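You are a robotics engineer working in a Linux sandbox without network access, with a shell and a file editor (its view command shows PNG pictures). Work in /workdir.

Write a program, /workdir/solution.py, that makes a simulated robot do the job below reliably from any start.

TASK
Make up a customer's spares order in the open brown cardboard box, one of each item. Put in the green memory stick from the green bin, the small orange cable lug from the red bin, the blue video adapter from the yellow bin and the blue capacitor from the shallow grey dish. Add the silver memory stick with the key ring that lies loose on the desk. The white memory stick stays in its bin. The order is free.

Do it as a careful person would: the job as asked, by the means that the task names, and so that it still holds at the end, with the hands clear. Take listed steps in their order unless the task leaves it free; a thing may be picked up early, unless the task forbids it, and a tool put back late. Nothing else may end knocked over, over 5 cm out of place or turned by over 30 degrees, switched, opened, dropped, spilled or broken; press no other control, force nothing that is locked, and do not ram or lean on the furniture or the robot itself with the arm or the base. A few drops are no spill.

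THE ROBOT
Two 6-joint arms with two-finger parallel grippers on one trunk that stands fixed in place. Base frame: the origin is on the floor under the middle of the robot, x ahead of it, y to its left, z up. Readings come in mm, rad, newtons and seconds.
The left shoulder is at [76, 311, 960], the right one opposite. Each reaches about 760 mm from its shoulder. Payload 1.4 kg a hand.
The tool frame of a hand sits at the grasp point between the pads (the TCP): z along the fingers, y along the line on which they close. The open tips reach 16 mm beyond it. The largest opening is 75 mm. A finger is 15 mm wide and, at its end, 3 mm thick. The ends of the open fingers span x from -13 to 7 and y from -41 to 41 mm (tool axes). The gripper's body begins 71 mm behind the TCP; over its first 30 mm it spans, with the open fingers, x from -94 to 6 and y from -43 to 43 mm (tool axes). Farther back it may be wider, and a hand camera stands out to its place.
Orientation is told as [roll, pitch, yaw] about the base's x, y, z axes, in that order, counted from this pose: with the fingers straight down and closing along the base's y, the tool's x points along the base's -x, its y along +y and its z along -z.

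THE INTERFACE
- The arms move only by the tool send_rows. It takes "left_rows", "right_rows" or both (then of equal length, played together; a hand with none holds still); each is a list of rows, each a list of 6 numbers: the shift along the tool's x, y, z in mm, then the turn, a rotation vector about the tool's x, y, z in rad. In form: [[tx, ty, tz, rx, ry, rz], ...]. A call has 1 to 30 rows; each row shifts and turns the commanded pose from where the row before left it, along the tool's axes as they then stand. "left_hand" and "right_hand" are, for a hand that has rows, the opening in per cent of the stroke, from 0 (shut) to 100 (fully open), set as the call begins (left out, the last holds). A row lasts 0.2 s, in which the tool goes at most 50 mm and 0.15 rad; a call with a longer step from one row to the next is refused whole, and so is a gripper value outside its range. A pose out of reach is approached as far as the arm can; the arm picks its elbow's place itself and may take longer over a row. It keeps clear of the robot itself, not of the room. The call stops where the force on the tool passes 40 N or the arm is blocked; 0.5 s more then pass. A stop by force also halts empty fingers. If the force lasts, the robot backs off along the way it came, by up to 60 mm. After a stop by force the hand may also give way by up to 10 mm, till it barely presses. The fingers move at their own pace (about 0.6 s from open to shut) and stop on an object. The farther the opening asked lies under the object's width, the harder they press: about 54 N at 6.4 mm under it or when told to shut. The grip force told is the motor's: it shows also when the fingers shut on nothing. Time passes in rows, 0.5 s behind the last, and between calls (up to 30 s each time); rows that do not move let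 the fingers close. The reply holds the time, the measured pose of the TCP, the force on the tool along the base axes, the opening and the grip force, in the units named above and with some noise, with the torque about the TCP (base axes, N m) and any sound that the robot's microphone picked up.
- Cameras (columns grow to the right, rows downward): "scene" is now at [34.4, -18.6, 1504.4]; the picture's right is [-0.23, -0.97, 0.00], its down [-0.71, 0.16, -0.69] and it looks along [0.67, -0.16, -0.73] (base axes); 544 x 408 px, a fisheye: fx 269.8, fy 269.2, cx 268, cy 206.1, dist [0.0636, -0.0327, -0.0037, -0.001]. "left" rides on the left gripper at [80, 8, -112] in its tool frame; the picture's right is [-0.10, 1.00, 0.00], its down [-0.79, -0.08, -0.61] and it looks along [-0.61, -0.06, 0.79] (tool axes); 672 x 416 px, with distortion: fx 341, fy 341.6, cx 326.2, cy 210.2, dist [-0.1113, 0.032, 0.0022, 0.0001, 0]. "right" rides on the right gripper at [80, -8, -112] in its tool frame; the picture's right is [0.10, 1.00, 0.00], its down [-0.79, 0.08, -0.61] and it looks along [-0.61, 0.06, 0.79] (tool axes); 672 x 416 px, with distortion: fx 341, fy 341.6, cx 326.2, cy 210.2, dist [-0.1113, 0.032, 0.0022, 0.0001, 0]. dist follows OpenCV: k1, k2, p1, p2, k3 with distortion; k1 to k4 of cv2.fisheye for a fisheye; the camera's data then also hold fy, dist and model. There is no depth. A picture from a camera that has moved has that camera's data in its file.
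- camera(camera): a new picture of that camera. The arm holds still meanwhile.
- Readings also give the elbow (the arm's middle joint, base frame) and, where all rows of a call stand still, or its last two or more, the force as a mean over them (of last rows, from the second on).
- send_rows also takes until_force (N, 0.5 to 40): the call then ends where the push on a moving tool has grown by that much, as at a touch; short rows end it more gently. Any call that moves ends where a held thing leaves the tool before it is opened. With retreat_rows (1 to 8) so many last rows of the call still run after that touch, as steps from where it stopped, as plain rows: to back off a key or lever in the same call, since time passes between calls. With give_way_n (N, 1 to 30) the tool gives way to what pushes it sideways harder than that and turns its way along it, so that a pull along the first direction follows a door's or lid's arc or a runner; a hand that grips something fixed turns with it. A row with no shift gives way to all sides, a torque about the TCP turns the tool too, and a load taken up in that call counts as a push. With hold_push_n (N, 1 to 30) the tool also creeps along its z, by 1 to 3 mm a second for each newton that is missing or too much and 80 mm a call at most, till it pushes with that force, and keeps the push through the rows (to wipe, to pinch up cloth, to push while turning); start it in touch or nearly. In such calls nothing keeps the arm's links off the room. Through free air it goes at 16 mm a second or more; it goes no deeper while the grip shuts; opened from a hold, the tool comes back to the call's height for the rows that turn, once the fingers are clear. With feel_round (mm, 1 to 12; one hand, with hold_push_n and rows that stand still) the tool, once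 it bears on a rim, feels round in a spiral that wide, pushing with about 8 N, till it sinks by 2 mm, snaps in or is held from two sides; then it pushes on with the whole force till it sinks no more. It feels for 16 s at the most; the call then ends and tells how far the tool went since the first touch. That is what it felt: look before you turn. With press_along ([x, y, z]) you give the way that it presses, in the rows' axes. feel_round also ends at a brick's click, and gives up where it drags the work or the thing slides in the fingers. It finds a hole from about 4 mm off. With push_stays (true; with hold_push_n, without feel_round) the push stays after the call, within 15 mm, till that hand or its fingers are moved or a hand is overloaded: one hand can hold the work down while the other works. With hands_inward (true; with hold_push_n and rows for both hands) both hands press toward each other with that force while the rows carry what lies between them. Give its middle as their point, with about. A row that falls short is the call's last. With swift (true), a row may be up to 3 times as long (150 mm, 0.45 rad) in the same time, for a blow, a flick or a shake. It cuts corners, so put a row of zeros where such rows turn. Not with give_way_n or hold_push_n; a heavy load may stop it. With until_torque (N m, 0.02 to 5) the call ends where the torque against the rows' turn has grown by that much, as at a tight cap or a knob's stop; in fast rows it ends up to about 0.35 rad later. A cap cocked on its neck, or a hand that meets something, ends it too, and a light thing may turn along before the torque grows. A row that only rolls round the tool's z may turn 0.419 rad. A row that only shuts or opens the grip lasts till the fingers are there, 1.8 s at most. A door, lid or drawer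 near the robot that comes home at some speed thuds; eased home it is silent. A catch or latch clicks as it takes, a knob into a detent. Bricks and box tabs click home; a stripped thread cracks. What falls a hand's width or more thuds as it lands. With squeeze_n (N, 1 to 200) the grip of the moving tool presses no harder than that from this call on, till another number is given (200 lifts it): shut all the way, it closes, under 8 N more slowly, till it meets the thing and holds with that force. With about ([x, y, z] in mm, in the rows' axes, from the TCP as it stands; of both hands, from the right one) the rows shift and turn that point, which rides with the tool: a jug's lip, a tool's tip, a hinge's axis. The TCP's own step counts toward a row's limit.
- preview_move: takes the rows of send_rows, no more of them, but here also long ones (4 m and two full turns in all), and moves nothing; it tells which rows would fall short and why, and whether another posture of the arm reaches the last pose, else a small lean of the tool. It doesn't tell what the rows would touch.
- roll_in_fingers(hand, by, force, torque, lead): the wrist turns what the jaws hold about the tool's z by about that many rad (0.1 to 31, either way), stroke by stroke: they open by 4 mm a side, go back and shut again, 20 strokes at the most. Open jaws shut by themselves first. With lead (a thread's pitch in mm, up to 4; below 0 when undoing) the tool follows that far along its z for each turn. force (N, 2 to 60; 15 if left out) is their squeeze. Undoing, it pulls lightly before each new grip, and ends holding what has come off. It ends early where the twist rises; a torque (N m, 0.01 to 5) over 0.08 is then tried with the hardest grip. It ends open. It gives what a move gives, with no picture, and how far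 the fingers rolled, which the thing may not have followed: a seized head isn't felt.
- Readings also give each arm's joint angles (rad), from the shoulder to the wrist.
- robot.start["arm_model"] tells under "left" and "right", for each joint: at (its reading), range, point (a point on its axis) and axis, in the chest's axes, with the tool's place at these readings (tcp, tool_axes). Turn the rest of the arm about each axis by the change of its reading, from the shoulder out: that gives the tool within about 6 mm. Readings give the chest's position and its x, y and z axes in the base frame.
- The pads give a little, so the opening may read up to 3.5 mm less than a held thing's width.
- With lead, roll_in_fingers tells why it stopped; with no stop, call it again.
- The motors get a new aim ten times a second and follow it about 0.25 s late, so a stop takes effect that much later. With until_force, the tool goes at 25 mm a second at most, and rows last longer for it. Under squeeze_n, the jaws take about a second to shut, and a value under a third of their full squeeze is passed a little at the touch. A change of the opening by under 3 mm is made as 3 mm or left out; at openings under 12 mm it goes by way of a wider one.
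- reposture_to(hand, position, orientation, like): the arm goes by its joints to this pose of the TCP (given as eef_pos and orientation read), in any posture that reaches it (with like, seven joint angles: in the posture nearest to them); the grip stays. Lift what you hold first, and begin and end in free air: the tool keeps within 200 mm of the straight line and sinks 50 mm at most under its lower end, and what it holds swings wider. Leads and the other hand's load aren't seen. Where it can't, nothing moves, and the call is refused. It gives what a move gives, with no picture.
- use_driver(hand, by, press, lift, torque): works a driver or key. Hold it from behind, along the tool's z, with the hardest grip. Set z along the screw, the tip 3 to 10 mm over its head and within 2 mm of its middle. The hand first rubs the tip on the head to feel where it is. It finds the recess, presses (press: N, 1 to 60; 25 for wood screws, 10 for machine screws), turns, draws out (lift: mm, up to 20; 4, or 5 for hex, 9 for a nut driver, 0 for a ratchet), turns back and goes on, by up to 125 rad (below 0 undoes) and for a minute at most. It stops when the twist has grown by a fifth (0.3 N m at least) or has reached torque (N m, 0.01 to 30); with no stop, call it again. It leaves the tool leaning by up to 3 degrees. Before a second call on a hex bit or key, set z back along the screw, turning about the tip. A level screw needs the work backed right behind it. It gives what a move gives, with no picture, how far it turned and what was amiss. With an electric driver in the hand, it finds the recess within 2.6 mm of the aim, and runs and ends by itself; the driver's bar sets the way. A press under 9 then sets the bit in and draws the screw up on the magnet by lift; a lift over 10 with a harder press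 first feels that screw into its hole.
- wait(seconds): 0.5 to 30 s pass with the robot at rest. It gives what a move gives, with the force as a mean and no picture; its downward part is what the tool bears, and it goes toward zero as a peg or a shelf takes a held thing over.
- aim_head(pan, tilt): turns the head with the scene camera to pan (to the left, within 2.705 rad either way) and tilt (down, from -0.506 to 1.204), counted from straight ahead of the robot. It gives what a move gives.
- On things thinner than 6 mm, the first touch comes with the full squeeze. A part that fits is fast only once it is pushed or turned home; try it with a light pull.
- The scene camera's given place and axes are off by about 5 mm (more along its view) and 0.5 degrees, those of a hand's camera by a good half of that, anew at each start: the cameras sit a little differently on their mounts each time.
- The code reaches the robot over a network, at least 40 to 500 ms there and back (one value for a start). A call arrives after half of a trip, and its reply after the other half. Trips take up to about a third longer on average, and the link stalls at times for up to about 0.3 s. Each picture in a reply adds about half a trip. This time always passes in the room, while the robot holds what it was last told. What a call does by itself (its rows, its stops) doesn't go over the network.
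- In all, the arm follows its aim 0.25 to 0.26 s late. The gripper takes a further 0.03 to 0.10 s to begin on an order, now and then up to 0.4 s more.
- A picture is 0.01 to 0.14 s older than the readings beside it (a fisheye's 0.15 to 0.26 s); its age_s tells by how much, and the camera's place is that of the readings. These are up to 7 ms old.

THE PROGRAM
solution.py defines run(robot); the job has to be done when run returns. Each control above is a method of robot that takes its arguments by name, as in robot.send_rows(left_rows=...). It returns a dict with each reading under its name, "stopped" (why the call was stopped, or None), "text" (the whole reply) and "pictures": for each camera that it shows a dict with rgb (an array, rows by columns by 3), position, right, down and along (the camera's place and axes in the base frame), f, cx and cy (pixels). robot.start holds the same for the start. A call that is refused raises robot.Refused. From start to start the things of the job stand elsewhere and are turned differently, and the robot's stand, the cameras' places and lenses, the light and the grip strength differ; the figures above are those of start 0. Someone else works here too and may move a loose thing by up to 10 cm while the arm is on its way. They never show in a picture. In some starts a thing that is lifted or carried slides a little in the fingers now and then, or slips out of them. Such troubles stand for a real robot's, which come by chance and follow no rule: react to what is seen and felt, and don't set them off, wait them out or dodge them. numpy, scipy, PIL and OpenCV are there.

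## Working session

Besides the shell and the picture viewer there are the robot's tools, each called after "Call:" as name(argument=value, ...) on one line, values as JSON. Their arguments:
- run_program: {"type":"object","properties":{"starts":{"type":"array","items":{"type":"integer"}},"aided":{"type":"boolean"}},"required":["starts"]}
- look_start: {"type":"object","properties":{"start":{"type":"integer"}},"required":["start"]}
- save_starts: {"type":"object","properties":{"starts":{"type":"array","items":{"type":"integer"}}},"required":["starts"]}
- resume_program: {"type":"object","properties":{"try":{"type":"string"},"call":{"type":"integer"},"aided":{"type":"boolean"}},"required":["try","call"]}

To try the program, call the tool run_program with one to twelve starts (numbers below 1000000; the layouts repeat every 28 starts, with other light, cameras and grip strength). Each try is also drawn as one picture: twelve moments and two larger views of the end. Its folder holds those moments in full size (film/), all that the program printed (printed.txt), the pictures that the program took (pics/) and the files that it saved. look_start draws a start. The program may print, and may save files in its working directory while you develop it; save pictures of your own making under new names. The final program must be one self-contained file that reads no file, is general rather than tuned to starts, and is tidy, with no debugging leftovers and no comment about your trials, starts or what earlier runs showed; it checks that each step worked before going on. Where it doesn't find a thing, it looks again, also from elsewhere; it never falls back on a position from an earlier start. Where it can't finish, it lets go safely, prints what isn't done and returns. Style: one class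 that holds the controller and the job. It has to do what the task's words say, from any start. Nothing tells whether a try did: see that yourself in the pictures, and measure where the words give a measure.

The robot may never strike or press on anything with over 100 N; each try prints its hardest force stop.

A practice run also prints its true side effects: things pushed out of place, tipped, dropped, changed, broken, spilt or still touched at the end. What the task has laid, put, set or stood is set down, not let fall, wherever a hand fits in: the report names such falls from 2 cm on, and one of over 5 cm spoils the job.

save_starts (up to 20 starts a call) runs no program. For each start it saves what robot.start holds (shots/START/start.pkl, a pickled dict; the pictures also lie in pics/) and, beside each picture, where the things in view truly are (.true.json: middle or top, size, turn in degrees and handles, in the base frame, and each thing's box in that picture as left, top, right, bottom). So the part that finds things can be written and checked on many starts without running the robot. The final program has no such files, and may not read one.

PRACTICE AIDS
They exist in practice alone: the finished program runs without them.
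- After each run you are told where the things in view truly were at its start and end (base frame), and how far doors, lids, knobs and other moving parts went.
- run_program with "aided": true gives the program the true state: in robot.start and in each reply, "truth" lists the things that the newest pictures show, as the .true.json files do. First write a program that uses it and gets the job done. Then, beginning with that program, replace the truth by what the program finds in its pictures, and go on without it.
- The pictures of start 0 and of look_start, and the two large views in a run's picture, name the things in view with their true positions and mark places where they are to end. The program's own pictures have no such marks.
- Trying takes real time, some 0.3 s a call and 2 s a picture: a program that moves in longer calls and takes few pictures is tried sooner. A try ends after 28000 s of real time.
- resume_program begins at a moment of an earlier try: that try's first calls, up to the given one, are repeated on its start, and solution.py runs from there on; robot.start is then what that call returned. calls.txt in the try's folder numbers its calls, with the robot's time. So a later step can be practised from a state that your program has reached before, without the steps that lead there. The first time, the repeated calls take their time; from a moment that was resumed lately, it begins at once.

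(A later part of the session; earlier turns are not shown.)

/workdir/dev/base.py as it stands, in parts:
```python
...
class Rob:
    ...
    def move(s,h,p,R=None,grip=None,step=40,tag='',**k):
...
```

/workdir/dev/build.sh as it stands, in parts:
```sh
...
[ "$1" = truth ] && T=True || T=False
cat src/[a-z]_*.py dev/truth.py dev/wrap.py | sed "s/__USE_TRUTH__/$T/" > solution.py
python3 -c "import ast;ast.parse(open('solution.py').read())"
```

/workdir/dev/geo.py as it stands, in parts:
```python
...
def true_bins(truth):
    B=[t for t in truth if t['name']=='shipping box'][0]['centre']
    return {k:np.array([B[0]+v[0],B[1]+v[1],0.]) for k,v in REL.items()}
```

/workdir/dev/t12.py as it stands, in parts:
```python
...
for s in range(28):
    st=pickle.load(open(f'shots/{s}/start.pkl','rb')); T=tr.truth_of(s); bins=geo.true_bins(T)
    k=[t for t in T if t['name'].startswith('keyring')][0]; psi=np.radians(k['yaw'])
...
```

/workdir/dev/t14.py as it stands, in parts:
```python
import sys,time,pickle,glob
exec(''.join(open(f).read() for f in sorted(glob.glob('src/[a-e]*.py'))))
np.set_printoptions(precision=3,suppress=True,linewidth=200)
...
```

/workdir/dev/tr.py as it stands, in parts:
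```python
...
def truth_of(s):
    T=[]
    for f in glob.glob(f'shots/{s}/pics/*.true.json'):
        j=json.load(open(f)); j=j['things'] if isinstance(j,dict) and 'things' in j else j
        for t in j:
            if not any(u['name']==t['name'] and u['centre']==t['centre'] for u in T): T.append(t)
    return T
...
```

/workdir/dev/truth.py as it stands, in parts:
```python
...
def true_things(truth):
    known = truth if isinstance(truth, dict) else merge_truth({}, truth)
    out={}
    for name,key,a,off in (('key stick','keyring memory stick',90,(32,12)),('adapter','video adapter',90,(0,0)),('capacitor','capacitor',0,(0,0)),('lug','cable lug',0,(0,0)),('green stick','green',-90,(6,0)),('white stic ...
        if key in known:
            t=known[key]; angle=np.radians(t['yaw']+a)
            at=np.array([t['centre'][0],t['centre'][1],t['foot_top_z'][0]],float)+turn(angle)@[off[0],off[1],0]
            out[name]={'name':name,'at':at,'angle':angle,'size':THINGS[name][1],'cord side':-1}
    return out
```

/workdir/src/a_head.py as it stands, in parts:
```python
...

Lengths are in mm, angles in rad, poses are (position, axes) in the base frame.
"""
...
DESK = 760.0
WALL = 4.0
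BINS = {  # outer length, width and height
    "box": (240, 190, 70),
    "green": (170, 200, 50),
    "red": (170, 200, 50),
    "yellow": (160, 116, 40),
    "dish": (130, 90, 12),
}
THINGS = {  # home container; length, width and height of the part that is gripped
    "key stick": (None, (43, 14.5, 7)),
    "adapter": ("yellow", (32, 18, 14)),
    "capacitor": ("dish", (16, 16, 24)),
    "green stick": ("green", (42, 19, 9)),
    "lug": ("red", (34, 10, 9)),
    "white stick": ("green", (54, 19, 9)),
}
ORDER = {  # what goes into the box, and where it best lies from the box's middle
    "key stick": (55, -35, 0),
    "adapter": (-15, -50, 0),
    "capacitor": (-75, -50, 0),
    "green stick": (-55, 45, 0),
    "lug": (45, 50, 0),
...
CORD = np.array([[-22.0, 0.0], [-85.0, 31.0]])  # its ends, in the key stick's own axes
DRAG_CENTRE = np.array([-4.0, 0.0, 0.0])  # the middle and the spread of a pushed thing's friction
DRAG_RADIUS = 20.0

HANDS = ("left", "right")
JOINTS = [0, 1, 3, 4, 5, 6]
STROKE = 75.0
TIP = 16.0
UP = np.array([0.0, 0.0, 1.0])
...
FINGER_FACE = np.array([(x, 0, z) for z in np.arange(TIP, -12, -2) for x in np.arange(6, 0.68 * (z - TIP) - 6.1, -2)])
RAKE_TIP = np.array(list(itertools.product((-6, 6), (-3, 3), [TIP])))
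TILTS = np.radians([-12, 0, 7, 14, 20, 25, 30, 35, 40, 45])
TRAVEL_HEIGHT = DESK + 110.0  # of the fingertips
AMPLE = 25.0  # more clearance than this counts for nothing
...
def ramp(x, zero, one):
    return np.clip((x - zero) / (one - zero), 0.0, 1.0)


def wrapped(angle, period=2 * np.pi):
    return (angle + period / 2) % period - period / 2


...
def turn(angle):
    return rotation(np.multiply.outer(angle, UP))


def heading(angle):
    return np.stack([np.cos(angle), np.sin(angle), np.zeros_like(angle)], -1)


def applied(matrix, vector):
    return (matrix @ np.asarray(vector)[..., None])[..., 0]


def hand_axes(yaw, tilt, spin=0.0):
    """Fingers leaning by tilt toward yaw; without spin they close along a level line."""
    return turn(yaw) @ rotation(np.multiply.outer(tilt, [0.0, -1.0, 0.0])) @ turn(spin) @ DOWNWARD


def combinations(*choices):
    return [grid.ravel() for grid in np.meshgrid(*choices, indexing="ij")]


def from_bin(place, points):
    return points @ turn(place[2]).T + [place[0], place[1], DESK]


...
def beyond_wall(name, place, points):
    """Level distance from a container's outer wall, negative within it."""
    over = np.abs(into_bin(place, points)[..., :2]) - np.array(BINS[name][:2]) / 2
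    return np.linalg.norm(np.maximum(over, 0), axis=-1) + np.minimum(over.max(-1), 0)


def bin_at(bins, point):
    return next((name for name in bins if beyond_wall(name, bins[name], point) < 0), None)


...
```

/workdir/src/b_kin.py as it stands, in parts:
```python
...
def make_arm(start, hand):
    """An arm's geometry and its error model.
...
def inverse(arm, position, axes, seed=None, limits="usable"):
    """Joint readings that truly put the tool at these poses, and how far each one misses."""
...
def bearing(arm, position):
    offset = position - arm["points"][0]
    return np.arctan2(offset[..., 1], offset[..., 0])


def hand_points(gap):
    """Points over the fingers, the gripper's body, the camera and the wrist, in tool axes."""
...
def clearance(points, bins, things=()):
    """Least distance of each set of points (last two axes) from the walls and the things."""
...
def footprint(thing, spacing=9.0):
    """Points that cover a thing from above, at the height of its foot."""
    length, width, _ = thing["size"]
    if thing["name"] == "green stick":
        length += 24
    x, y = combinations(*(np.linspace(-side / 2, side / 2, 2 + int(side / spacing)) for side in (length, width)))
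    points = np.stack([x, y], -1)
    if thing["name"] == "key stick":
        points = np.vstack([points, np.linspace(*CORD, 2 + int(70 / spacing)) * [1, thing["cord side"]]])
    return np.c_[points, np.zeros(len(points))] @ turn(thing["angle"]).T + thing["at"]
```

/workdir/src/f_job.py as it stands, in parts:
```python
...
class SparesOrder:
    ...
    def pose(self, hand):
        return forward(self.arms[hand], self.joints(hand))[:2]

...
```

```bash
cd /workdir && python3 - <<'EOF'
s=open('src/a_head.py').read()
old=s[s.index('THINGS = {'):s.index('ORDER = {')]
new='''THINGS = {  # home container; length, width and height; how far off its middle it may be gripped
    "key stick": (None, (43, 14.5, 7), 9),
    "adapter": ("yellow", (38, 18, 14), 5),
    "capacitor": ("dish", (16, 16, 24), 0),
    "green stick": ("green", (54, 19, 9), 8),
    "lug": ("red", (36, 10, 9), 0),
    "white stick": ("green", (54, 19, 9), 0),
}
'''
s=s.replace(old,new)
s=s.replace('''DRAG_CENTRE = np.array([-4.0, 0.0, 0.0])  # the middle and the spread of a pushed thing's friction
DRAG_RADIUS = 20.0
''','').replace('RAKE_TIP','FINGER_END')
open('src/a_head.py','w').write(s)
s=open('src/b_kin.py').read()
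s=s.replace('''    if thing["name"] == "green stick":
        length += 24
''','')
s=s.replace('''    arm["usable"] = arm["range"] + np.outer([0.2, 0.1, 0.42, 0.12, 0.2, 0.12], [1, 0]) \\
        - np.outer([0.2, 0.1, 0.35, 0.12, 0.2, 0.12], [0, 1])
''','''    arm["range"][2, 0] = STRAIGHT_ELBOW + 0.15
    arm["usable"] = arm["range"] + np.outer([0.2, 0.1, 0.22, 0.12, 0.2, 0.12], [1, -1])
''')
open('src/b_kin.py','w').write(s)
s=open('src/a_head.py').read()
s=s.replace('STROKE = 75.0','STRAIGHT_ELBOW = 0.24\nSTROKE = 75.0')
open('src/a_head.py','w').write(s)
s=open('dev/truth.py').read()
s=s.replace("-90,(6,0))","-90,(0,0))")
open('dev/truth.py','w').write(s)
EOF
cat > src/e_plan.py <<'EOF'
# ---------------------------------------------------------------- planning

def placed(points, position, axes):
    return points @ axes.swapaxes(-1, -2) + position[..., None, :]


def is_oblong(thing):
    return thing["size"][0] > thing["size"][1] + 4


def differs(thing, before):
    turned = abs(wrapped(thing["angle"] - before["angle"], np.pi)) * is_oblong(thing)
    return np.linalg.norm(thing["at"] - before["at"]) > 12 or turned > 0.25


def tcp_over(part, axes, height):
    """Where the TCP is when a part of the fingers stands on the origin with its lowest so many mm."""
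    points = part @ axes.swapaxes(-1, -2)
    lowest = points[..., 2].min(-1, keepdims=True)
    low = points[..., 2] - lowest < height
    middle = (points * low[..., None]).sum(-2) / low.sum(-1)[..., None]
    return -np.concatenate([middle[..., :2], lowest], -1)


def ways_up(arm, position, axes, points, bins, things, limits="usable"):
    """For each low pose the best straight way up (per mm of height), and the room that it leaves.

    An arm near its full stretch moves jerkily, so that counts as little room too.
    """
    room, ways = np.full(len(position), -np.inf), np.tile(UP, (len(position), 1))
    joints, miss = inverse(arm, position, axes, limits=limits)
    index = np.flatnonzero(miss < 1)
    if not len(index):
        return ways, room
    position, axes, joints = position[index], axes[index], joints[index]
    body = placed(points, position, axes)
    above_desk = body[:, points[:, 2] < -60, 2].min(1) - DESK - WALL
    least = np.min([clearance(body, bins, things), above_desk, 55 * (joints[:, 2] - STRAIGHT_ELBOW) - 16], 0)
    height = np.maximum(TRAVEL_HEIGHT - body[..., 2].min(1), 0)[:, None]
    backward = -axes[..., 2] / np.maximum(-axes[:, 2:, 2], 0.5) * [1, 1, 0]
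    inward = -heading(bearing(arm, position))
    for rank, (back, lean) in enumerate(((0.7, 0), (0.7, 0.25), (0, 0), (0, 0.3))):
        way = UP + back * backward + lean * inward
        free = np.min([least] + [clearance(body + (share * height * way)[:, None], bins, things)
                                 for share in (0.15, 0.3, 0.5, 0.7)], 0) - 0.3 * rank
        free[inverse(arm, position + height * way, axes, joints, limits)[1] > 1] = -np.inf
        better = free > room[index]
        room[index[better]], ways[index[better]] = free[better], way[better]
    return ways, room


def plan_look(arm, target, distance, swing=0.0):
    """A pose at travel height or more from which the hand's camera sees the target."""
    yaw, tilt, slant = combinations(np.radians(np.arange(-90, 91, 15)), np.radians(np.arange(0, 51, 10)),
                                    np.radians([18, 26, 34]))
    axes = hand_axes(bearing(arm, target) + yaw, tilt)
    sight = applied(axes, np.stack([-np.sin(slant), 0 * slant, np.cos(slant)], -1))
    position = target - distance * sight - axes @ [80, 0, -112]
    lowest = placed(hand_points(STROKE), position, axes)[..., 2].min(1)
    position -= sight * (np.maximum(TRAVEL_HEIGHT - lowest, 0) / -sight[:, 2])[:, None]
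    cost = np.arccos(-sight[:, 2]) + 0.5 * tilt + 0.3 * np.abs(yaw - swing) + np.abs(slant - np.radians(24)) \
        + inverse(arm, position, axes)[1]
    return position[cost.argmin()], axes[cost.argmin()]


def grasps(arm, thing, bins, others, style):
    """Every grasp of one style, with the fingertips on the floor, as arrays."""
    length, width, height = thing["size"]
    slides = np.unique(np.array([-1, 0, 1]) * THINGS[thing["name"]][2])
    skews = np.arange(-16, 17, 8) if is_oblong(thing) else np.arange(-75, 91, 15)
    across, span, spare, skews, slides, shifts = {
        "wide": (0, width, 28, skews, slides, [0]),
        "narrow": (0, width, 16, skews, slides, [-3, 0, 3]),
        "lengthwise": (np.pi / 2, length, 20, [0], [0], [-4, 0, 4]),
    }[style]
    sense, skew, slide, shift, tilt = combinations([0, np.pi], np.radians(skews), slides, shifts, TILTS)
    yaw, skew = thing["angle"] + across + sense + skew, skew * is_oblong(thing)
    axes = hand_axes(yaw, tilt)
    position = thing["at"] + slide[:, None] * heading(yaw) + shift[:, None] * axes[..., 1] \
        + tcp_over(FINGER_FACE, axes, height)
    # A tall thing can be gripped above a low rim.
    walls = {name: place for name, place in bins.items() if BINS[name][2] - WALL > height - 14}
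    way, room = ways_up(arm, position, axes, hand_points(span + spare), walls, others)
    score = np.minimum(room, 18) - 12 * np.abs(tilt) - 0.2 * np.abs(slide) - np.abs(shift) - 22 * np.abs(skew) \
        - np.abs(wrapped(yaw - bearing(arm, position)))
    same = np.ones(len(yaw))
    return {"position": position, "axes": axes, "way": way, "room": room, "score": score, "tilt": tilt,
            "skew": skew, "span": span * same, "gap": (span + spare) * same}


def plan_grasp(arm, thing, bins, others, seat, least_room=5):
    """The best grasp, or None. Its tilt has to suit the seat too, to set the thing down level."""
    for style in ("wide", "narrow", "lengthwise")[:3 if thing["name"] in ("adapter", "green stick") else 2]:
        options, chosen = grasps(arm, thing, bins, others, style), []
        for tilt in np.unique(options["tilt"][options["room"] > least_room]):
            best = np.argmax(np.where((options["room"] > least_room) & (options["tilt"] == tilt),
                                      options["score"], -np.inf))
            grasp = dict({key: values[best] for key, values in options.items()}, thing=thing)
            release = plan_release(arm, load_of(grasp), bins, others, seat, coarse=True)
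            chosen.append(dict(grasp, score=grasp["score"] + (release["score"] if release else -40)))
        if chosen:
            return max(chosen, key=lambda grasp: grasp["score"])
    return None


def follow(move, thing):
    """The same move on a thing that is now seen a little differently."""
    old = move["thing"]
    spin = turn(wrapped(thing["angle"] - old["angle"], np.pi) * ("stroke" not in move and is_oblong(thing)))
    return dict(move, thing=thing, axes=spin @ move["axes"],
                position=thing["at"] + spin @ (move["position"] - old["at"]))


def load_of(grasp):
    """What the hand holds once the fingers have shut: the thing lies squarely between them."""
    thing, axes = grasp["thing"], grasp["axes"]
    at = thing["at"] + axes[:, 1] * ((grasp["position"] - thing["at"]) @ axes[:, 1]) * [1, 1, 0]
    thing = dict(thing, at=at, angle=thing["angle"] + grasp["skew"])
    return dict(grasp, thing=thing, points=(footprint(thing) - grasp["position"]) @ axes)


def plan_release(arm, load, bins, others, seat, coarse=False):
    """The best pose that sets the load on the box's floor near the seat, or None."""
    half, step = np.array(BINS["box"][:2]) / 2 - 30, 20 if coarse else 12
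    most = 14 if load["thing"]["name"] == "capacitor" else 30
    x, y, yaw, pitch = combinations(np.arange(-half[0], half[0], step), np.arange(-half[1], half[1], step),
                                    np.radians(np.arange(-90, 91, 30 if coarse else 20)),
                                    np.radians(most * np.array([0, 0.5] if coarse else [0, -0.5, 0.25, 0.5, 0.75, 1])))
    spot = from_bin(bins["box"], np.stack([x, y, np.full(len(x), WALL)], -1))
    axes = hand_axes(bearing(arm, spot) + yaw, load["tilt"] + pitch)
    points, tips = (placed(part, np.zeros_like(spot), axes) for part in (load["points"], FINGER_END))
    # A cord that hangs low swivels in the fingers; it is the body that has to come down.
    solid = points[:, np.linalg.norm(load["points"] - [0, 0, TIP], axis=1) < 40]
    position = spot - points.mean(1) * [1, 1, 0] - np.minimum(solid.min(1), tips.min(1)) * UP
    points += position[:, None]
    apart = -beyond_wall("box", bins["box"], points).max(1) - WALL
    for other in others:
        between = KDTree(footprint(other)[:, :2]).query(points[..., :2], distance_upper_bound=2 * AMPLE)[0]
        apart = np.minimum(apart, between.min(1) - 5)
    score = 0.5 * np.minimum(apart, 20) - 0.8 * np.degrees(np.abs(pitch)) * 15 / most - 2 * np.abs(yaw) \
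        - 0.15 * np.linalg.norm(spot - seat, axis=1)
    gap = min(STROKE, load["span"] + 12)
    hand = np.vstack([hand_points(gap), load["points"]])
    index = np.flatnonzero(apart > 5)
    index, best = index[np.argsort(-score[index])], None
    for batch in np.array_split(index, len(index) // 200 + 1):
        if not len(batch) or best and best["score"] > score[batch[0]] + 16:
            break
        ways, room = ways_up(arm, position[batch], axes[batch], hand, bins, others)
        total = np.where(room > 5, score[batch] + np.minimum(room, 16), -np.inf)
        i = total.argmax()
        if total[i] > (best["score"] if best else -np.inf):
            best = {"position": position[batch[i]], "axes": axes[batch[i]], "way": ways[i], "gap": gap,
                    "score": total[i], "tilt": load["tilt"] + pitch[batch[i]], "room": room[i]}
    return best


def released(load, position, axes):
    """The thing as it lies after the hand has let go of it at this pose."""
    thing, spin = load["thing"], axes @ load["axes"].T
    at, along = position + spin @ (thing["at"] - load["position"]), spin @ heading(thing["angle"])
    return dict(thing, at=np.r_[at[:2], DESK + WALL], angle=np.arctan2(along[1], along[0]))


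def better_places(arm, thing, bins, others):
    """Shifts that would take a thing to where it can be gripped in many ways, with their worth."""
    lengths = [18, 30] if bin_at(bins, thing["at"]) else [30, 60, 90, 120, 150]
    length, direction = combinations(lengths, np.arange(16) * np.pi / 8)
    shifts, shape = length[:, None] * heading(direction), footprint(thing)
    room = np.min([clearance(shape + share * shifts[:, None], bins, others) for share in np.linspace(0.1, 1, 10)], 0)
    shifts = shifts[room > min(15, clearance(shape, bins, others) - 1)]
    index, sense, skew, tilt = combinations(range(len(shifts)), [0, np.pi], np.radians([-20, 0, 20]), TILTS[1::2])
    axes = hand_axes(thing["angle"] + sense + skew, tilt)
    position = thing["at"] + shifts[index] + tcp_over(FINGER_FACE, axes, thing["size"][2])
    room = ways_up(arm, position, axes, hand_points(thing["size"][1] + 28), bins, others)[1]
    worth = np.bincount(index, ramp(room, 0, 15), len(shifts))
    return shifts[worth > 0], (np.log(0.1 + worth) - np.linalg.norm(shifts, axis=1) / 300)[worth > 0]


def plan_drag(arm, thing, bins, others):
    """The shut fingers press on a thing that can't be gripped, and slide it to a better place. Or None."""
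    shifts, worth = better_places(arm, thing, bins, others)
    choice, yaw, tilt, spin, easing = combinations(
        np.argsort(-worth)[:12], np.radians(np.arange(-90, 91, 22.5)), np.radians([0, 15, 25, 35, 45, 55, 62]),
        np.radians([0, -90, 90]), np.radians([0, 12, 24]))
    score, path, points = worth[choice] - np.abs(tilt - 0.3) - easing - 0.2 * np.abs(yaw), [], hand_points(0)
    top = thing["at"] + thing["size"][2] * UP
    for share in np.linspace(0, 1, 4):
        axes = hand_axes(bearing(arm, top) + yaw, tilt - share * easing, spin)
        position = top + share * shifts[choice] + tcp_over(FINGER_END, axes, 1.0)
        index = np.flatnonzero(np.isfinite(score))
        if not len(index):
            return None
        room = ways_up(arm, position[index], axes[index], points, bins, others)[1]
        score[index] += np.where(room > 3, 0.03 * np.minimum(room, 15), -np.inf)
        path.append((position, axes))
    if not np.isfinite(score).any():
        return None
    (start, axes), *stroke = [(position[score.argmax()], axes[score.argmax()]) for position, axes in path]
    return {"position": start, "axes": axes, "way": ways_up(arm, start[None], axes[None], points, bins, others)[0][0],
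            "gap": 0, "thing": thing, "stroke": [(position - start, axes) for position, axes in stroke],
            "info": (shifts[choice[score.argmax()]], np.degrees([yaw, tilt, spin, easing])[:, score.argmax()])}


EOF
cat > dev/t13.py <<'EOF'
import sys,time,pickle,glob
exec(''.join(open(f).read() for f in sorted(glob.glob('src/[a-e]*.py'))+['dev/truth.py']))
import geo,tr
np.set_printoptions(precision=0,suppress=True,linewidth=200)
for s in map(int,sys.argv[1:]):
    st=pickle.load(open(f'shots/{s}/start.pkl','rb')); T=tr.truth_of(s); bins=geo.true_bins(T); things=true_things(T)
    for n,rel,a in(('adapter',(-40,-167),np.pi/2),('capacitor',(-40,-285),0.),('lug',(150,190),0.),('green stick',(-30,197),np.pi/2),('white stick',(-30,277),np.pi/2)):
        things[n]={'name':n,'at':np.r_[bins['box'][:2]+rel,764],'angle':a,'size':THINGS[n][1]}
    txt='%2d %s'%(s,bins['box'][:2]); t=time.time()
    for name in ORDER:
        arm=make_arm(st,'left' if name in('lug','green stick') else 'right')
        others=[v for k,v in things.items() if k!=name]
        seat=np.r_[bins['box'][:2],764]+ORDER[name]
        for k in range(4):
            g=plan_grasp(arm,things[name],bins,others,seat)
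            if g is not None: break
            r=plan_drag(arm,things[name],bins,others)
            txt+=' DRAG %s %s'%(r['info'] if r else ('-','-'))
            if r is None: break
            things[name]=dict(things[name],at=things[name]['at']+r['info'][0])
        if g is None: txt+=' NO GRASP '+name; continue
        load=load_of(g); r=plan_release(arm,load,bins,others,seat)
        txt+=' |%s t%.0f s%.0f r%.0f'%(name[:3],np.degrees(g['tilt']),np.degrees(g['skew']),g['room'])
        if r is None: txt+=' NO RELEASE'; continue
        things[name]=released(load,r['position'],r['axes'])
        txt+='>t%.0f r%.0f %s'%(np.degrees(r['tilt']),r['room'],things[name]['at'][:2]-bins['box'][:2])
    print(txt.replace('. ',' ').replace('.]',']'),'%.0fs'%(time.time()-t),flush=True)
EOF
export OMP_NUM_THREADS=1; (python3 dev/t13.py 0 1 2 3 4 5 6 8 9 10 11 12 > /tmp/a.txt 2>&1 & python3 dev/t13.py 13 15 17 18 19 20 21 22 23 25 26 27 > /tmp/b.txt 2>&1; wait); cat /tmp/a.txt /tmp/b.txt
```

```text
 0 [520  80] |key t35 s0 r25>t42 r10 [ 71 -23] |ada t20 s0 r25>t20 r18 [-42 -29] |cap t25 s0 r25>t25 r15 [-54  19] |gre t0 s0 r23>t0 r14 [-6 43] |lug t40 s0 r21>t40 r16 [54 43] 9s
 1 [470  80] DRAG [-139  -57    0] [  0  35 -90   0] |key t25 s0 r20>t25 r18 [ 29 -24] |ada t14 s0 r25>t14 r19 [-30 -29] |cap t7 s0 r20>t7 r18 [-78 -29] |gre t0 s0 r23>t0 r20 [-54  43] |lug t25 s0 r25>t25 r16 [78 31] 13s
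 2 [420 130] DRAG [-106 -106    0] [  0  45 -90   0] |key t30 s0 r22>t30 r14 [ 58 -19] |ada t14 s0 r25>t14 r17 [-30 -29] |cap t0 s0 r24>t0 r13 [-78 -41] |gre t0 s0 r25>t0 r18 [-54  43] |lug t14 s0 r25>t14 r18 [42 31] 13s
 3 [470 130] |key t30 s0 r25>t45 r15 [70 -8] |ada t20 s0 r25>t20 r19 [-42 -29] |cap t30 s0 r25>t30 r13 [-42  31] |gre t0 s0 r25>t0 r16 [ 6 43] |lug t25 s0 r25>t25 r17 [66 43] 11s
 4 [470  30] |key t35 s0 r11>t35 r18 [ 72 -23] |ada t7 s0 r25>t7 r21 [-42 -29] |cap t7 s0 r24>t7 r17 [-78   7] |gre t0 s0 r23>t0 r14 [-42  43] |lug t25 s0 r24>t25 r15 [42 43] 9s
 5 [470 130] |key t45 s16 r8>t45 r16 [-24 -33] |ada t25 s0 r25>t25 r12 [-54  19] |cap t14 s0 r23>t14 r13 [-78 -41] |gre t0 s0 r25>t0 r16 [ 6 43] |lug t25 s0 r25>t25 r15 [78 31] 10s
 6 [420  80] DRAG [-106 -106    0] [  0  35 -90   0] |key t14 s0 r25>t14 r16 [ 30 -31] |ada t7 s0 r25>t7 r17 [-30 -41] |cap t0 s0 r24>t0 r21 [-78 -29] |gre t0 s0 r23>t0 r20 [-54  43] |lug t14 s0 r25>t14 r18 [42 43] 14s
 8 [420  80] |key t45 s-16 r14>t30 r18 [ 60 -34] |ada t7 s0 r25>t7 r24 [-18 -41] |cap t0 s0 r24>t0 r25 [-78 -29] |gre t0 s0 r23>t0 r20 [-54  43] |lug t14 s0 r25>t14 r13 [66 43] 10s
 9 [470  30] |key t40 s0 r12>t40 r17 [ 72 -23] |ada t7 s0 r25>t7 r21 [-42 -29] |cap t7 s0 r24>t7 r17 [-78   7] |gre t0 s0 r23>t0 r14 [-42  43] |lug t25 s0 r23>t25 r15 [42 43] 9s
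10 [470 130] DRAG [-106 -106    0] [  0  45 -90   0] |key t25 s0 r21>t25 r12 [  0 -23] |ada t20 s0 r25>t20 r17 [-54 -29] |cap t30 s0 r25>t30 r13 [-42  31] |gre t7 s0 r25>t7 r15 [54  7] |lug t25 s0 r25>t25 r8 [-6 43] 14s
11 [420  80] |key t30 s8 r17>t30 r19 [ 48 -23] |ada t7 s0 r25>t7 r24 [-18 -41] |cap t0 s0 r24>t0 r25 [-78 -29] |gre t0 s0 r23>t0 r20 [-54  43] |lug t20 s0 r25>t20 r16 [66 43] 11s
12 [470  30] DRAG [-139  -57    0] [  0  35 -90   0] |key t14 s0 r20>t14 r17 [ 13 -36] |ada t0 s0 r19>t0 r18 [-54 -41] |cap t7 s0 r24>t7 r17 [-78   7] |gre t0 s0 r23>t0 r14 [-42  43] |lug t25 s0 r24>t25 r15 [42 43] 14s
13 [470 130] DRAG [-139  -57    0] [  0  35 -90   0] |key t30 s0 r25>t45 r15 [70 -8] |ada t20 s0 r25>t20 r19 [-42 -29] |cap t30 s0 r25>t30 r13 [-42  31] |gre t0 s0 r25>t0 r16 [ 6 43] |lug t25 s0 r25>t25 r17 [66 43] 15s
15 [520 130] DRAG [ -57 -139    0] [  0  35 -90   0] |key t35 s0 r25>t50 r5 [ 70 -21] |ada t30 s0 r25>t30 r15 [-42 -17] |cap t45 s0 r18>t45 r12 [-30  43] |gre t0 s0 r25>t0 r16 [18 19] |lug t35 s0 r22>t35 r17 [78 43] 14s
17 [420 130] |key t25 s16 r16>t25 r19 [ 31 -24] |ada t14 s0 r25>t14 r16 [-18 -41] |cap t7 s0 r20>t7 r16 [-66 -29] |gre t0 s0 r25>t0 r18 [-54  43] |lug t20 s0 r25>t20 r15 [66 43] 10s
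18 [470 130] |key t40 s8 r11>t40 r16 [-24 -33] |ada t25 s0 r25>t25 r12 [-54  19] |cap t14 s0 r23>t14 r13 [-78 -41] |gre t0 s0 r25>t0 r16 [ 6 43] |lug t25 s0 r25>t25 r15 [78 31] 10s
19 [420  80] |key t45 s0 r14>t45 r18 [ 72 -27] |ada t7 s0 r25>t7 r18 [-54 -29] |cap t0 s0 r24>t0 r14 [-78  19] |gre t0 s0 r23>t0 r18 [-30  43] |lug t14 s0 r25>t14 r17 [42 31] 10s
20 [520  80] DRAG [-106 -106    0] [  0  45 -90   0] |key t25 s0 r20>t25 r17 [-23 -25] |ada t25 s0 r25>t25 r15 [-54  19] |cap t14 s0 r23>t14 r9 [-78 -41] |gre t14 s0 r25>t14 r18 [ 6 43] |lug t40 s0 r21>t40 r13 [66 55] 12s
21 [470 130] DRAG [-106 -106    0] [  0  45 -90   0] |key t30 s8 r14>t45 r15 [70 -8] |ada t20 s0 r25>t20 r19 [-42 -29] |cap t30 s0 r25>t30 r13 [-42  31] |gre t0 s0 r25>t0 r16 [ 6 43] |lug t25 s0 r25>t25 r17 [66 43] 11s
22 [470  30] |key t40 s0 r21>t40 r16 [ 72 -23] |ada t7 s0 r25>t7 r19 [-42 -29] |cap t7 s0 r24>t7 r15 [-78   7] |gre t0 s0 r23>t0 r14 [-42  43] |lug t25 s0 r24>t25 r15 [42 43] 9s
23 [470  80] |key t40 s16 r8>t40 r16 [-12 -31] |ada t20 s0 r25>t20 r19 [-42  19] |cap t0 s0 r24>t0 r12 [-78 -41] |gre t0 s0 r23>t0 r15 [18 43] |lug t25 s0 r25>t25 r14 [78 43] 10s
25 [470 130] |key t35 s16 r9>t35 r13 [ 30 -24] |ada t20 s0 r25>t20 r14 [-30 -29] |cap t25 s0 r25>t25 r13 [-66  -5] |gre t0 s0 r25>t0 r16 [-30  43] |lug t25 s0 r25>t25 r15 [78 31] 10s
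26 [470 130] DRAG [ -57 -139    0] [  0  35 -90   0] |key t30 s0 r25>t45 r15 [70 -8] |ada t20 s0 r25>t20 r19 [-42 -29] |cap t30 s0 r25>t30 r13 [-42  31] |gre t0 s0 r25>t0 r16 [ 6 43] |lug t25 s0 r25>t25 r17 [66 43] 14s
27 [470  30] DRAG [  -0 -150    0] [ 22  35 -90   0] |key t30 s0 r15>t30 r17 [ 58 -23] |ada t7 s0 r25>t7 r20 [-18 -41] |cap t0 s0 r24>t0 r19 [-78 -29] |gre t0 s0 r23>t0 r20 [-54  43] |lug t25 s0 r23>t25 r17 [ 6 31] 11s
```

```bash
cd /workdir && ls . src dev runs && wc -l src/*.py && cat src/a_head.py src/b_kin.py
```

```text
.:
dev
pics
runs
shots
solution.py
src
start0
view

dev:
base.py
build.sh
e1.py
e2.py
fit.py
geo.py
kin.py
lag.py
mont.py
show.py
t1.py
t10.py
t11.py
t12.py
t13.py
t14.py
t2.py
t3.py
t4.py
t5.py
t6.py
t7.py
t8.py
t9.py
tab.py
tr.py
truth.py
wrap.py

runs:
002_start1
004_start0
005_start1
005_start15
005_start20
005_start22
005_start5
005_start7
006_start7
007_start7
008_start1
008_start15
008_start20
008_start5
009_start20
010_start20
011_start20
012_start20

src:
a_head.py
b_kin.py
c_cam.py
e_plan.py
f_job.py
  129 src/a_head.py
  128 src/b_kin.py
  247 src/c_cam.py
  204 src/e_plan.py
  329 src/f_job.py
 1037 total
"""Make up the spares order: five small things go into the cardboard box.

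The head camera finds the containers and tells roughly where each thing lies.
The arms read their pose some degrees off, so every hand picture is fitted to
the containers' outlines, which keeps an error model of that arm up to date.
Grasps and set-downs are chosen from many candidates by reach and clearance,
and both end with a light touch on the surface.

Lengths are in mm, angles in rad, poses are (position, axes) in the base frame.
"""
import itertools

import cv2
import numpy as np
from scipy.linalg import block_diag
from scipy.ndimage import map_coordinates
from scipy.spatial import KDTree
from scipy.spatial.transform import Rotation

DESK = 760.0
WALL = 4.0
BINS = {  # outer length, width and height
    "box": (240, 190, 70),
    "green": (170, 200, 50),
    "red": (170, 200, 50),
    "yellow": (160, 116, 40),
    "dish": (130, 90, 12),
}
THINGS = {  # home container; length, width and height; how far off its middle it may be gripped
    "key stick": (None, (43, 14.5, 7), 9),
    "adapter": ("yellow", (38, 18, 14), 5),
    "capacitor": ("dish", (16, 16, 24), 0),
    "green stick": ("green", (54, 19, 9), 8),
    "lug": ("red", (36, 10, 9), 0),
    "white stick": ("green", (54, 19, 9), 0),
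}
ORDER = {  # what goes into the box, and where it best lies from the box's middle
    "key stick": (55, -35, 0),
    "adapter": (-15, -50, 0),
    "capacitor": (-75, -50, 0),
    "green stick": (-55, 45, 0),
    "lug": (45, 50, 0),
}
CORD = np.array([[-22.0, 0.0], [-85.0, 31.0]])  # its ends, in the key stick's own axes

HANDS = ("left", "right")
JOINTS = [0, 1, 3, 4, 5, 6]
STRAIGHT_ELBOW = 0.24
STROKE = 75.0
TIP = 16.0
UP = np.array([0.0, 0.0, 1.0])
DOWNWARD = np.diag([-1.0, 1.0, -1.0])
FINGER_EDGES = (  # outline of one finger in tool axes, y from its inner face
    ((-8.5, 0.0, 13.2), (-43.5, 0.0, -39.8), 20),
    ((5.8, 3.0, 15.2), (7.3, 7.2, -14.8), 14),
    ((7.5, 10.2, -21.8), (7.3, 23.2, -52.8), 14),
    ((3.3, 0.0, 15.5), (-4.7, 0.0, 15.2), 6),
)
MOUNT_ERRORS = np.array(list(itertools.product(np.arange(-7.0, 7.1), repeat=3)))
FINGER_FACE = np.array([(x, 0, z) for z in np.arange(TIP, -12, -2) for x in np.arange(6, 0.68 * (z - TIP) - 6.1, -2)])
FINGER_END = np.array(list(itertools.product((-6, 6), (-3, 3), [TIP])))
TILTS = np.radians([-12, 0, 7, 14, 20, 25, 30, 35, 40, 45])
TRAVEL_HEIGHT = DESK + 110.0  # of the fingertips
AMPLE = 25.0  # more clearance than this counts for nothing
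SQUEEZE = 20.0
PRESS = 4.0  # how far the soft arm aims past a surface to be sure of touching it


# ---------------------------------------------------------------- geometry

def ramp(x, zero, one):
    return np.clip((x - zero) / (one - zero), 0.0, 1.0)


def wrapped(angle, period=2 * np.pi):
    return (angle + period / 2) % period - period / 2


def rotation(vector):
    return Rotation.from_rotvec(vector).as_matrix()


def rotation_vector(matrix):
    return Rotation.from_matrix(matrix).as_rotvec()


def turn(angle):
    return rotation(np.multiply.outer(angle, UP))


def heading(angle):
    return np.stack([np.cos(angle), np.sin(angle), np.zeros_like(angle)], -1)


def applied(matrix, vector):
    return (matrix @ np.asarray(vector)[..., None])[..., 0]


def hand_axes(yaw, tilt, spin=0.0):
    """Fingers leaning by tilt toward yaw; without spin they close along a level line."""
    return turn(yaw) @ rotation(np.multiply.outer(tilt, [0.0, -1.0, 0.0])) @ turn(spin) @ DOWNWARD


def combinations(*choices):
    return [grid.ravel() for grid in np.meshgrid(*choices, indexing="ij")]


def from_bin(place, points):
    return points @ turn(place[2]).T + [place[0], place[1], DESK]


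def into_bin(place, points):
    return (points - np.array([place[0], place[1], DESK])) @ turn(place[2])


def beyond_wall(name, place, points):
    """Level distance from a container's outer wall, negative within it."""
    over = np.abs(into_bin(place, points)[..., :2]) - np.array(BINS[name][:2]) / 2
    return np.linalg.norm(np.maximum(over, 0), axis=-1) + np.minimum(over.max(-1), 0)


def bin_at(bins, point):
    return next((name for name in bins if beyond_wall(name, bins[name], point) < 0), None)


def floor_at(bins, point):
    return DESK + (WALL if bin_at(bins, point) else 0.0)


# -------------------------------------------------------------------- arms

def make_arm(start, hand):
    """An arm's geometry and its error model.

    The error holds six joint offsets, then a shift of the tool, a turn of the
    tool and a shift of the shoulder. "tips" is where the fingers truly lie
    against the place that the camera's mount would suggest.
    """
    model = start["arm_model"][hand]
    chest, axes = np.array(start["chest position"]), np.array(start["chest axes"]).T
    arm = {
        "at": np.array(model["at"])[JOINTS],
        "range": np.array(model["range"])[JOINTS],
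        "points": np.array(model["point"])[JOINTS] @ axes.T + chest,
        "axes": np.array(model["axis"])[JOINTS] @ axes.T,
        "tcp": axes @ model["tcp"] + chest,
        "tool": Rotation.from_matrix(axes @ np.array(model["tool_axes"]).T).as_matrix(),
        "error": np.zeros(15),
        "tips": np.zeros(3),
        "last look": np.full(6, np.inf),
        "votes": -(MOUNT_ERRORS ** 2).sum(1) / 100,
    }
    arm["axes"] /= np.linalg.norm(arm["axes"], axis=1, keepdims=True)
    arm["range"][2, 0] = STRAIGHT_ELBOW + 0.15
    arm["usable"] = arm["range"] + np.outer([0.2, 0.1, 0.22, 0.12, 0.2, 0.12], [1, -1])
    # The joint offsets turn the hand by degrees but shift it by millimetres only.
    doubt = np.diag(np.repeat([0.015, 0.07, 5.0, 0.015, 25.0], 3) ** 2)
    shift = error_effect(arm, arm["at"])[:3]
    gain = doubt @ shift.T @ np.linalg.inv(shift @ doubt @ shift.T + 8.0 ** 2 * np.eye(3))
    arm["doubt"] = doubt - gain @ shift @ doubt
    return arm


def forward(arm, joints, as_read=False):
    """Tool position, axes and Jacobian for joint readings: truly, or as the robot reads them."""
    error = np.zeros(15) if as_read else arm["error"]
    angles = joints - arm["at"] + error[:6]
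    axes = np.broadcast_to(np.eye(3), angles.shape[:-1] + (3, 3))
    origin, hinges = error[12:], []
    for i, (point, axis) in enumerate(zip(arm["points"], arm["axes"])):
        hinges.append((axes @ point + origin, axes @ axis))
        step = rotation(np.multiply.outer(angles[..., i], axis))
        origin, axes = origin + applied(axes, point - step @ point), axes @ step
    tool = axes @ arm["tool"] @ rotation(error[9:12])
    position = axes @ arm["tcp"] + origin + tool @ (error[6:9] + (0 if as_read else arm["tips"]))
    columns = [np.concatenate([np.cross(axis, position - point), axis], -1) for point, axis in hinges]
    return position, tool, np.stack(columns, -1)


def error_effect(arm, joints):
    """How each number of the error model shifts and turns the tool."""
    _, tool, jacobian = forward(arm, joints)
    none = np.zeros((3, 3))
    return np.hstack([jacobian, np.block([[tool, none, np.eye(3)], [none, tool, none]])])


def inverse(arm, position, axes, seed=None, limits="usable"):
    """Joint readings that truly put the tool at these poses, and how far each one misses."""
    if seed is None:
        seed = np.array([0.0, 0.9, 1.1, 1.0, np.pi / 2, 0.0]) + np.zeros(position.shape[:-1] + (6,))
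        seed[..., 0] = bearing(arm, position) * np.sign(arm["axes"][0, 2])
    joints = seed + np.zeros(position.shape[:-1] + (6,))
    weight = np.repeat([1.0, 300.0], 3)
    for _ in range(20):
        place, tool, jacobian = forward(arm, joints)
        miss = np.concatenate([position - place, rotation_vector(axes @ tool.swapaxes(-1, -2))], -1) * weight
        if np.abs(miss).max() < 0.05:
            break
        transposed = jacobian.swapaxes(-1, -2) * weight
        normal = transposed @ transposed.swapaxes(-1, -2) + 50.0 * np.eye(6)
        step = np.linalg.solve(normal, transposed @ miss[..., None])[..., 0]
        step *= 0.5 / np.maximum(0.5, np.abs(step).max(-1, keepdims=True))
        joints = np.clip(joints + step, *arm[limits].T)
    return joints, np.linalg.norm(miss, axis=-1)


def bearing(arm, position):
    offset = position - arm["points"][0]
    return np.arctan2(offset[..., 1], offset[..., 0])


def hand_points(gap):
    """Points over the fingers, the gripper's body, the camera and the wrist, in tool axes."""
    points = []
    for z in np.linspace(TIP, -70, 9):
        thick, far = np.interp(-z, [-TIP, 18, 55], [3, 8, 25]), -6 - 0.68 * (TIP - z)
        for x, side in itertools.product(np.linspace(8, far, 2 + int(-far / 16)), (-1, 1)):
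            points.append((x, side * (gap / 2 + thick), z))
    half = max(48.0, gap / 2 + 25)
    points += [(x, y, -71) for x in np.linspace(-94, 6, 8) for y in (-half, half)]
    points += [(x, y, z) for x in (-94, 6) for y in np.linspace(-half, half, 7) for z in (-71, -101)]
    points += list(itertools.product((66, 80, 94), (-22, 0, 22), (-126, -98)))
    points += list(np.linspace((10, 0, -135), (66, 0, -115), 5))
    points += [40 * heading(angle) + [0, 0, z] for angle in np.arange(8) * np.pi / 4 for z in (-130, -160, -190)]
    return np.array(points, float)


def clearance(points, bins, things=()):
    """Least distance of each set of points (last two axes) from the walls and the things."""
    room = np.full(points.shape[:-1], AMPLE)
    for name, place in bins.items():
        above = points[..., 2] - DESK - BINS[name][2]
        near = above < AMPLE
        level = np.abs(beyond_wall(name, place, points[near]) + WALL / 2) - WALL / 2
        room[near] = np.minimum(room[near], corner_distance(level, above[near]))
    for thing in things:
        above = points[..., 2] - thing["at"][2] - thing["size"][2]
        near = above < AMPLE
        level = KDTree(footprint(thing)[:, :2]).query(points[near][:, :2], distance_upper_bound=2 * AMPLE)[0] - 3
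        room[near] = np.minimum(room[near], corner_distance(level, above[near]))
    return room.min(-1)


def corner_distance(level, above):
    return np.hypot(np.maximum(level, 0), np.maximum(above, 0)) + np.minimum(np.maximum(level, above), 0)


def footprint(thing, spacing=9.0):
    """Points that cover a thing from above, at the height of its foot."""
    length, width, _ = thing["size"]
    x, y = combinations(*(np.linspace(-side / 2, side / 2, 2 + int(side / spacing)) for side in (length, width)))
    points = np.stack([x, y], -1)
    if thing["name"] == "key stick":
        points = np.vstack([points, np.linspace(*CORD, 2 + int(70 / spacing)) * [1, thing["cord side"]]])
    return np.c_[points, np.zeros(len(points))] @ turn(thing["angle"]).T + thing["at"]
```

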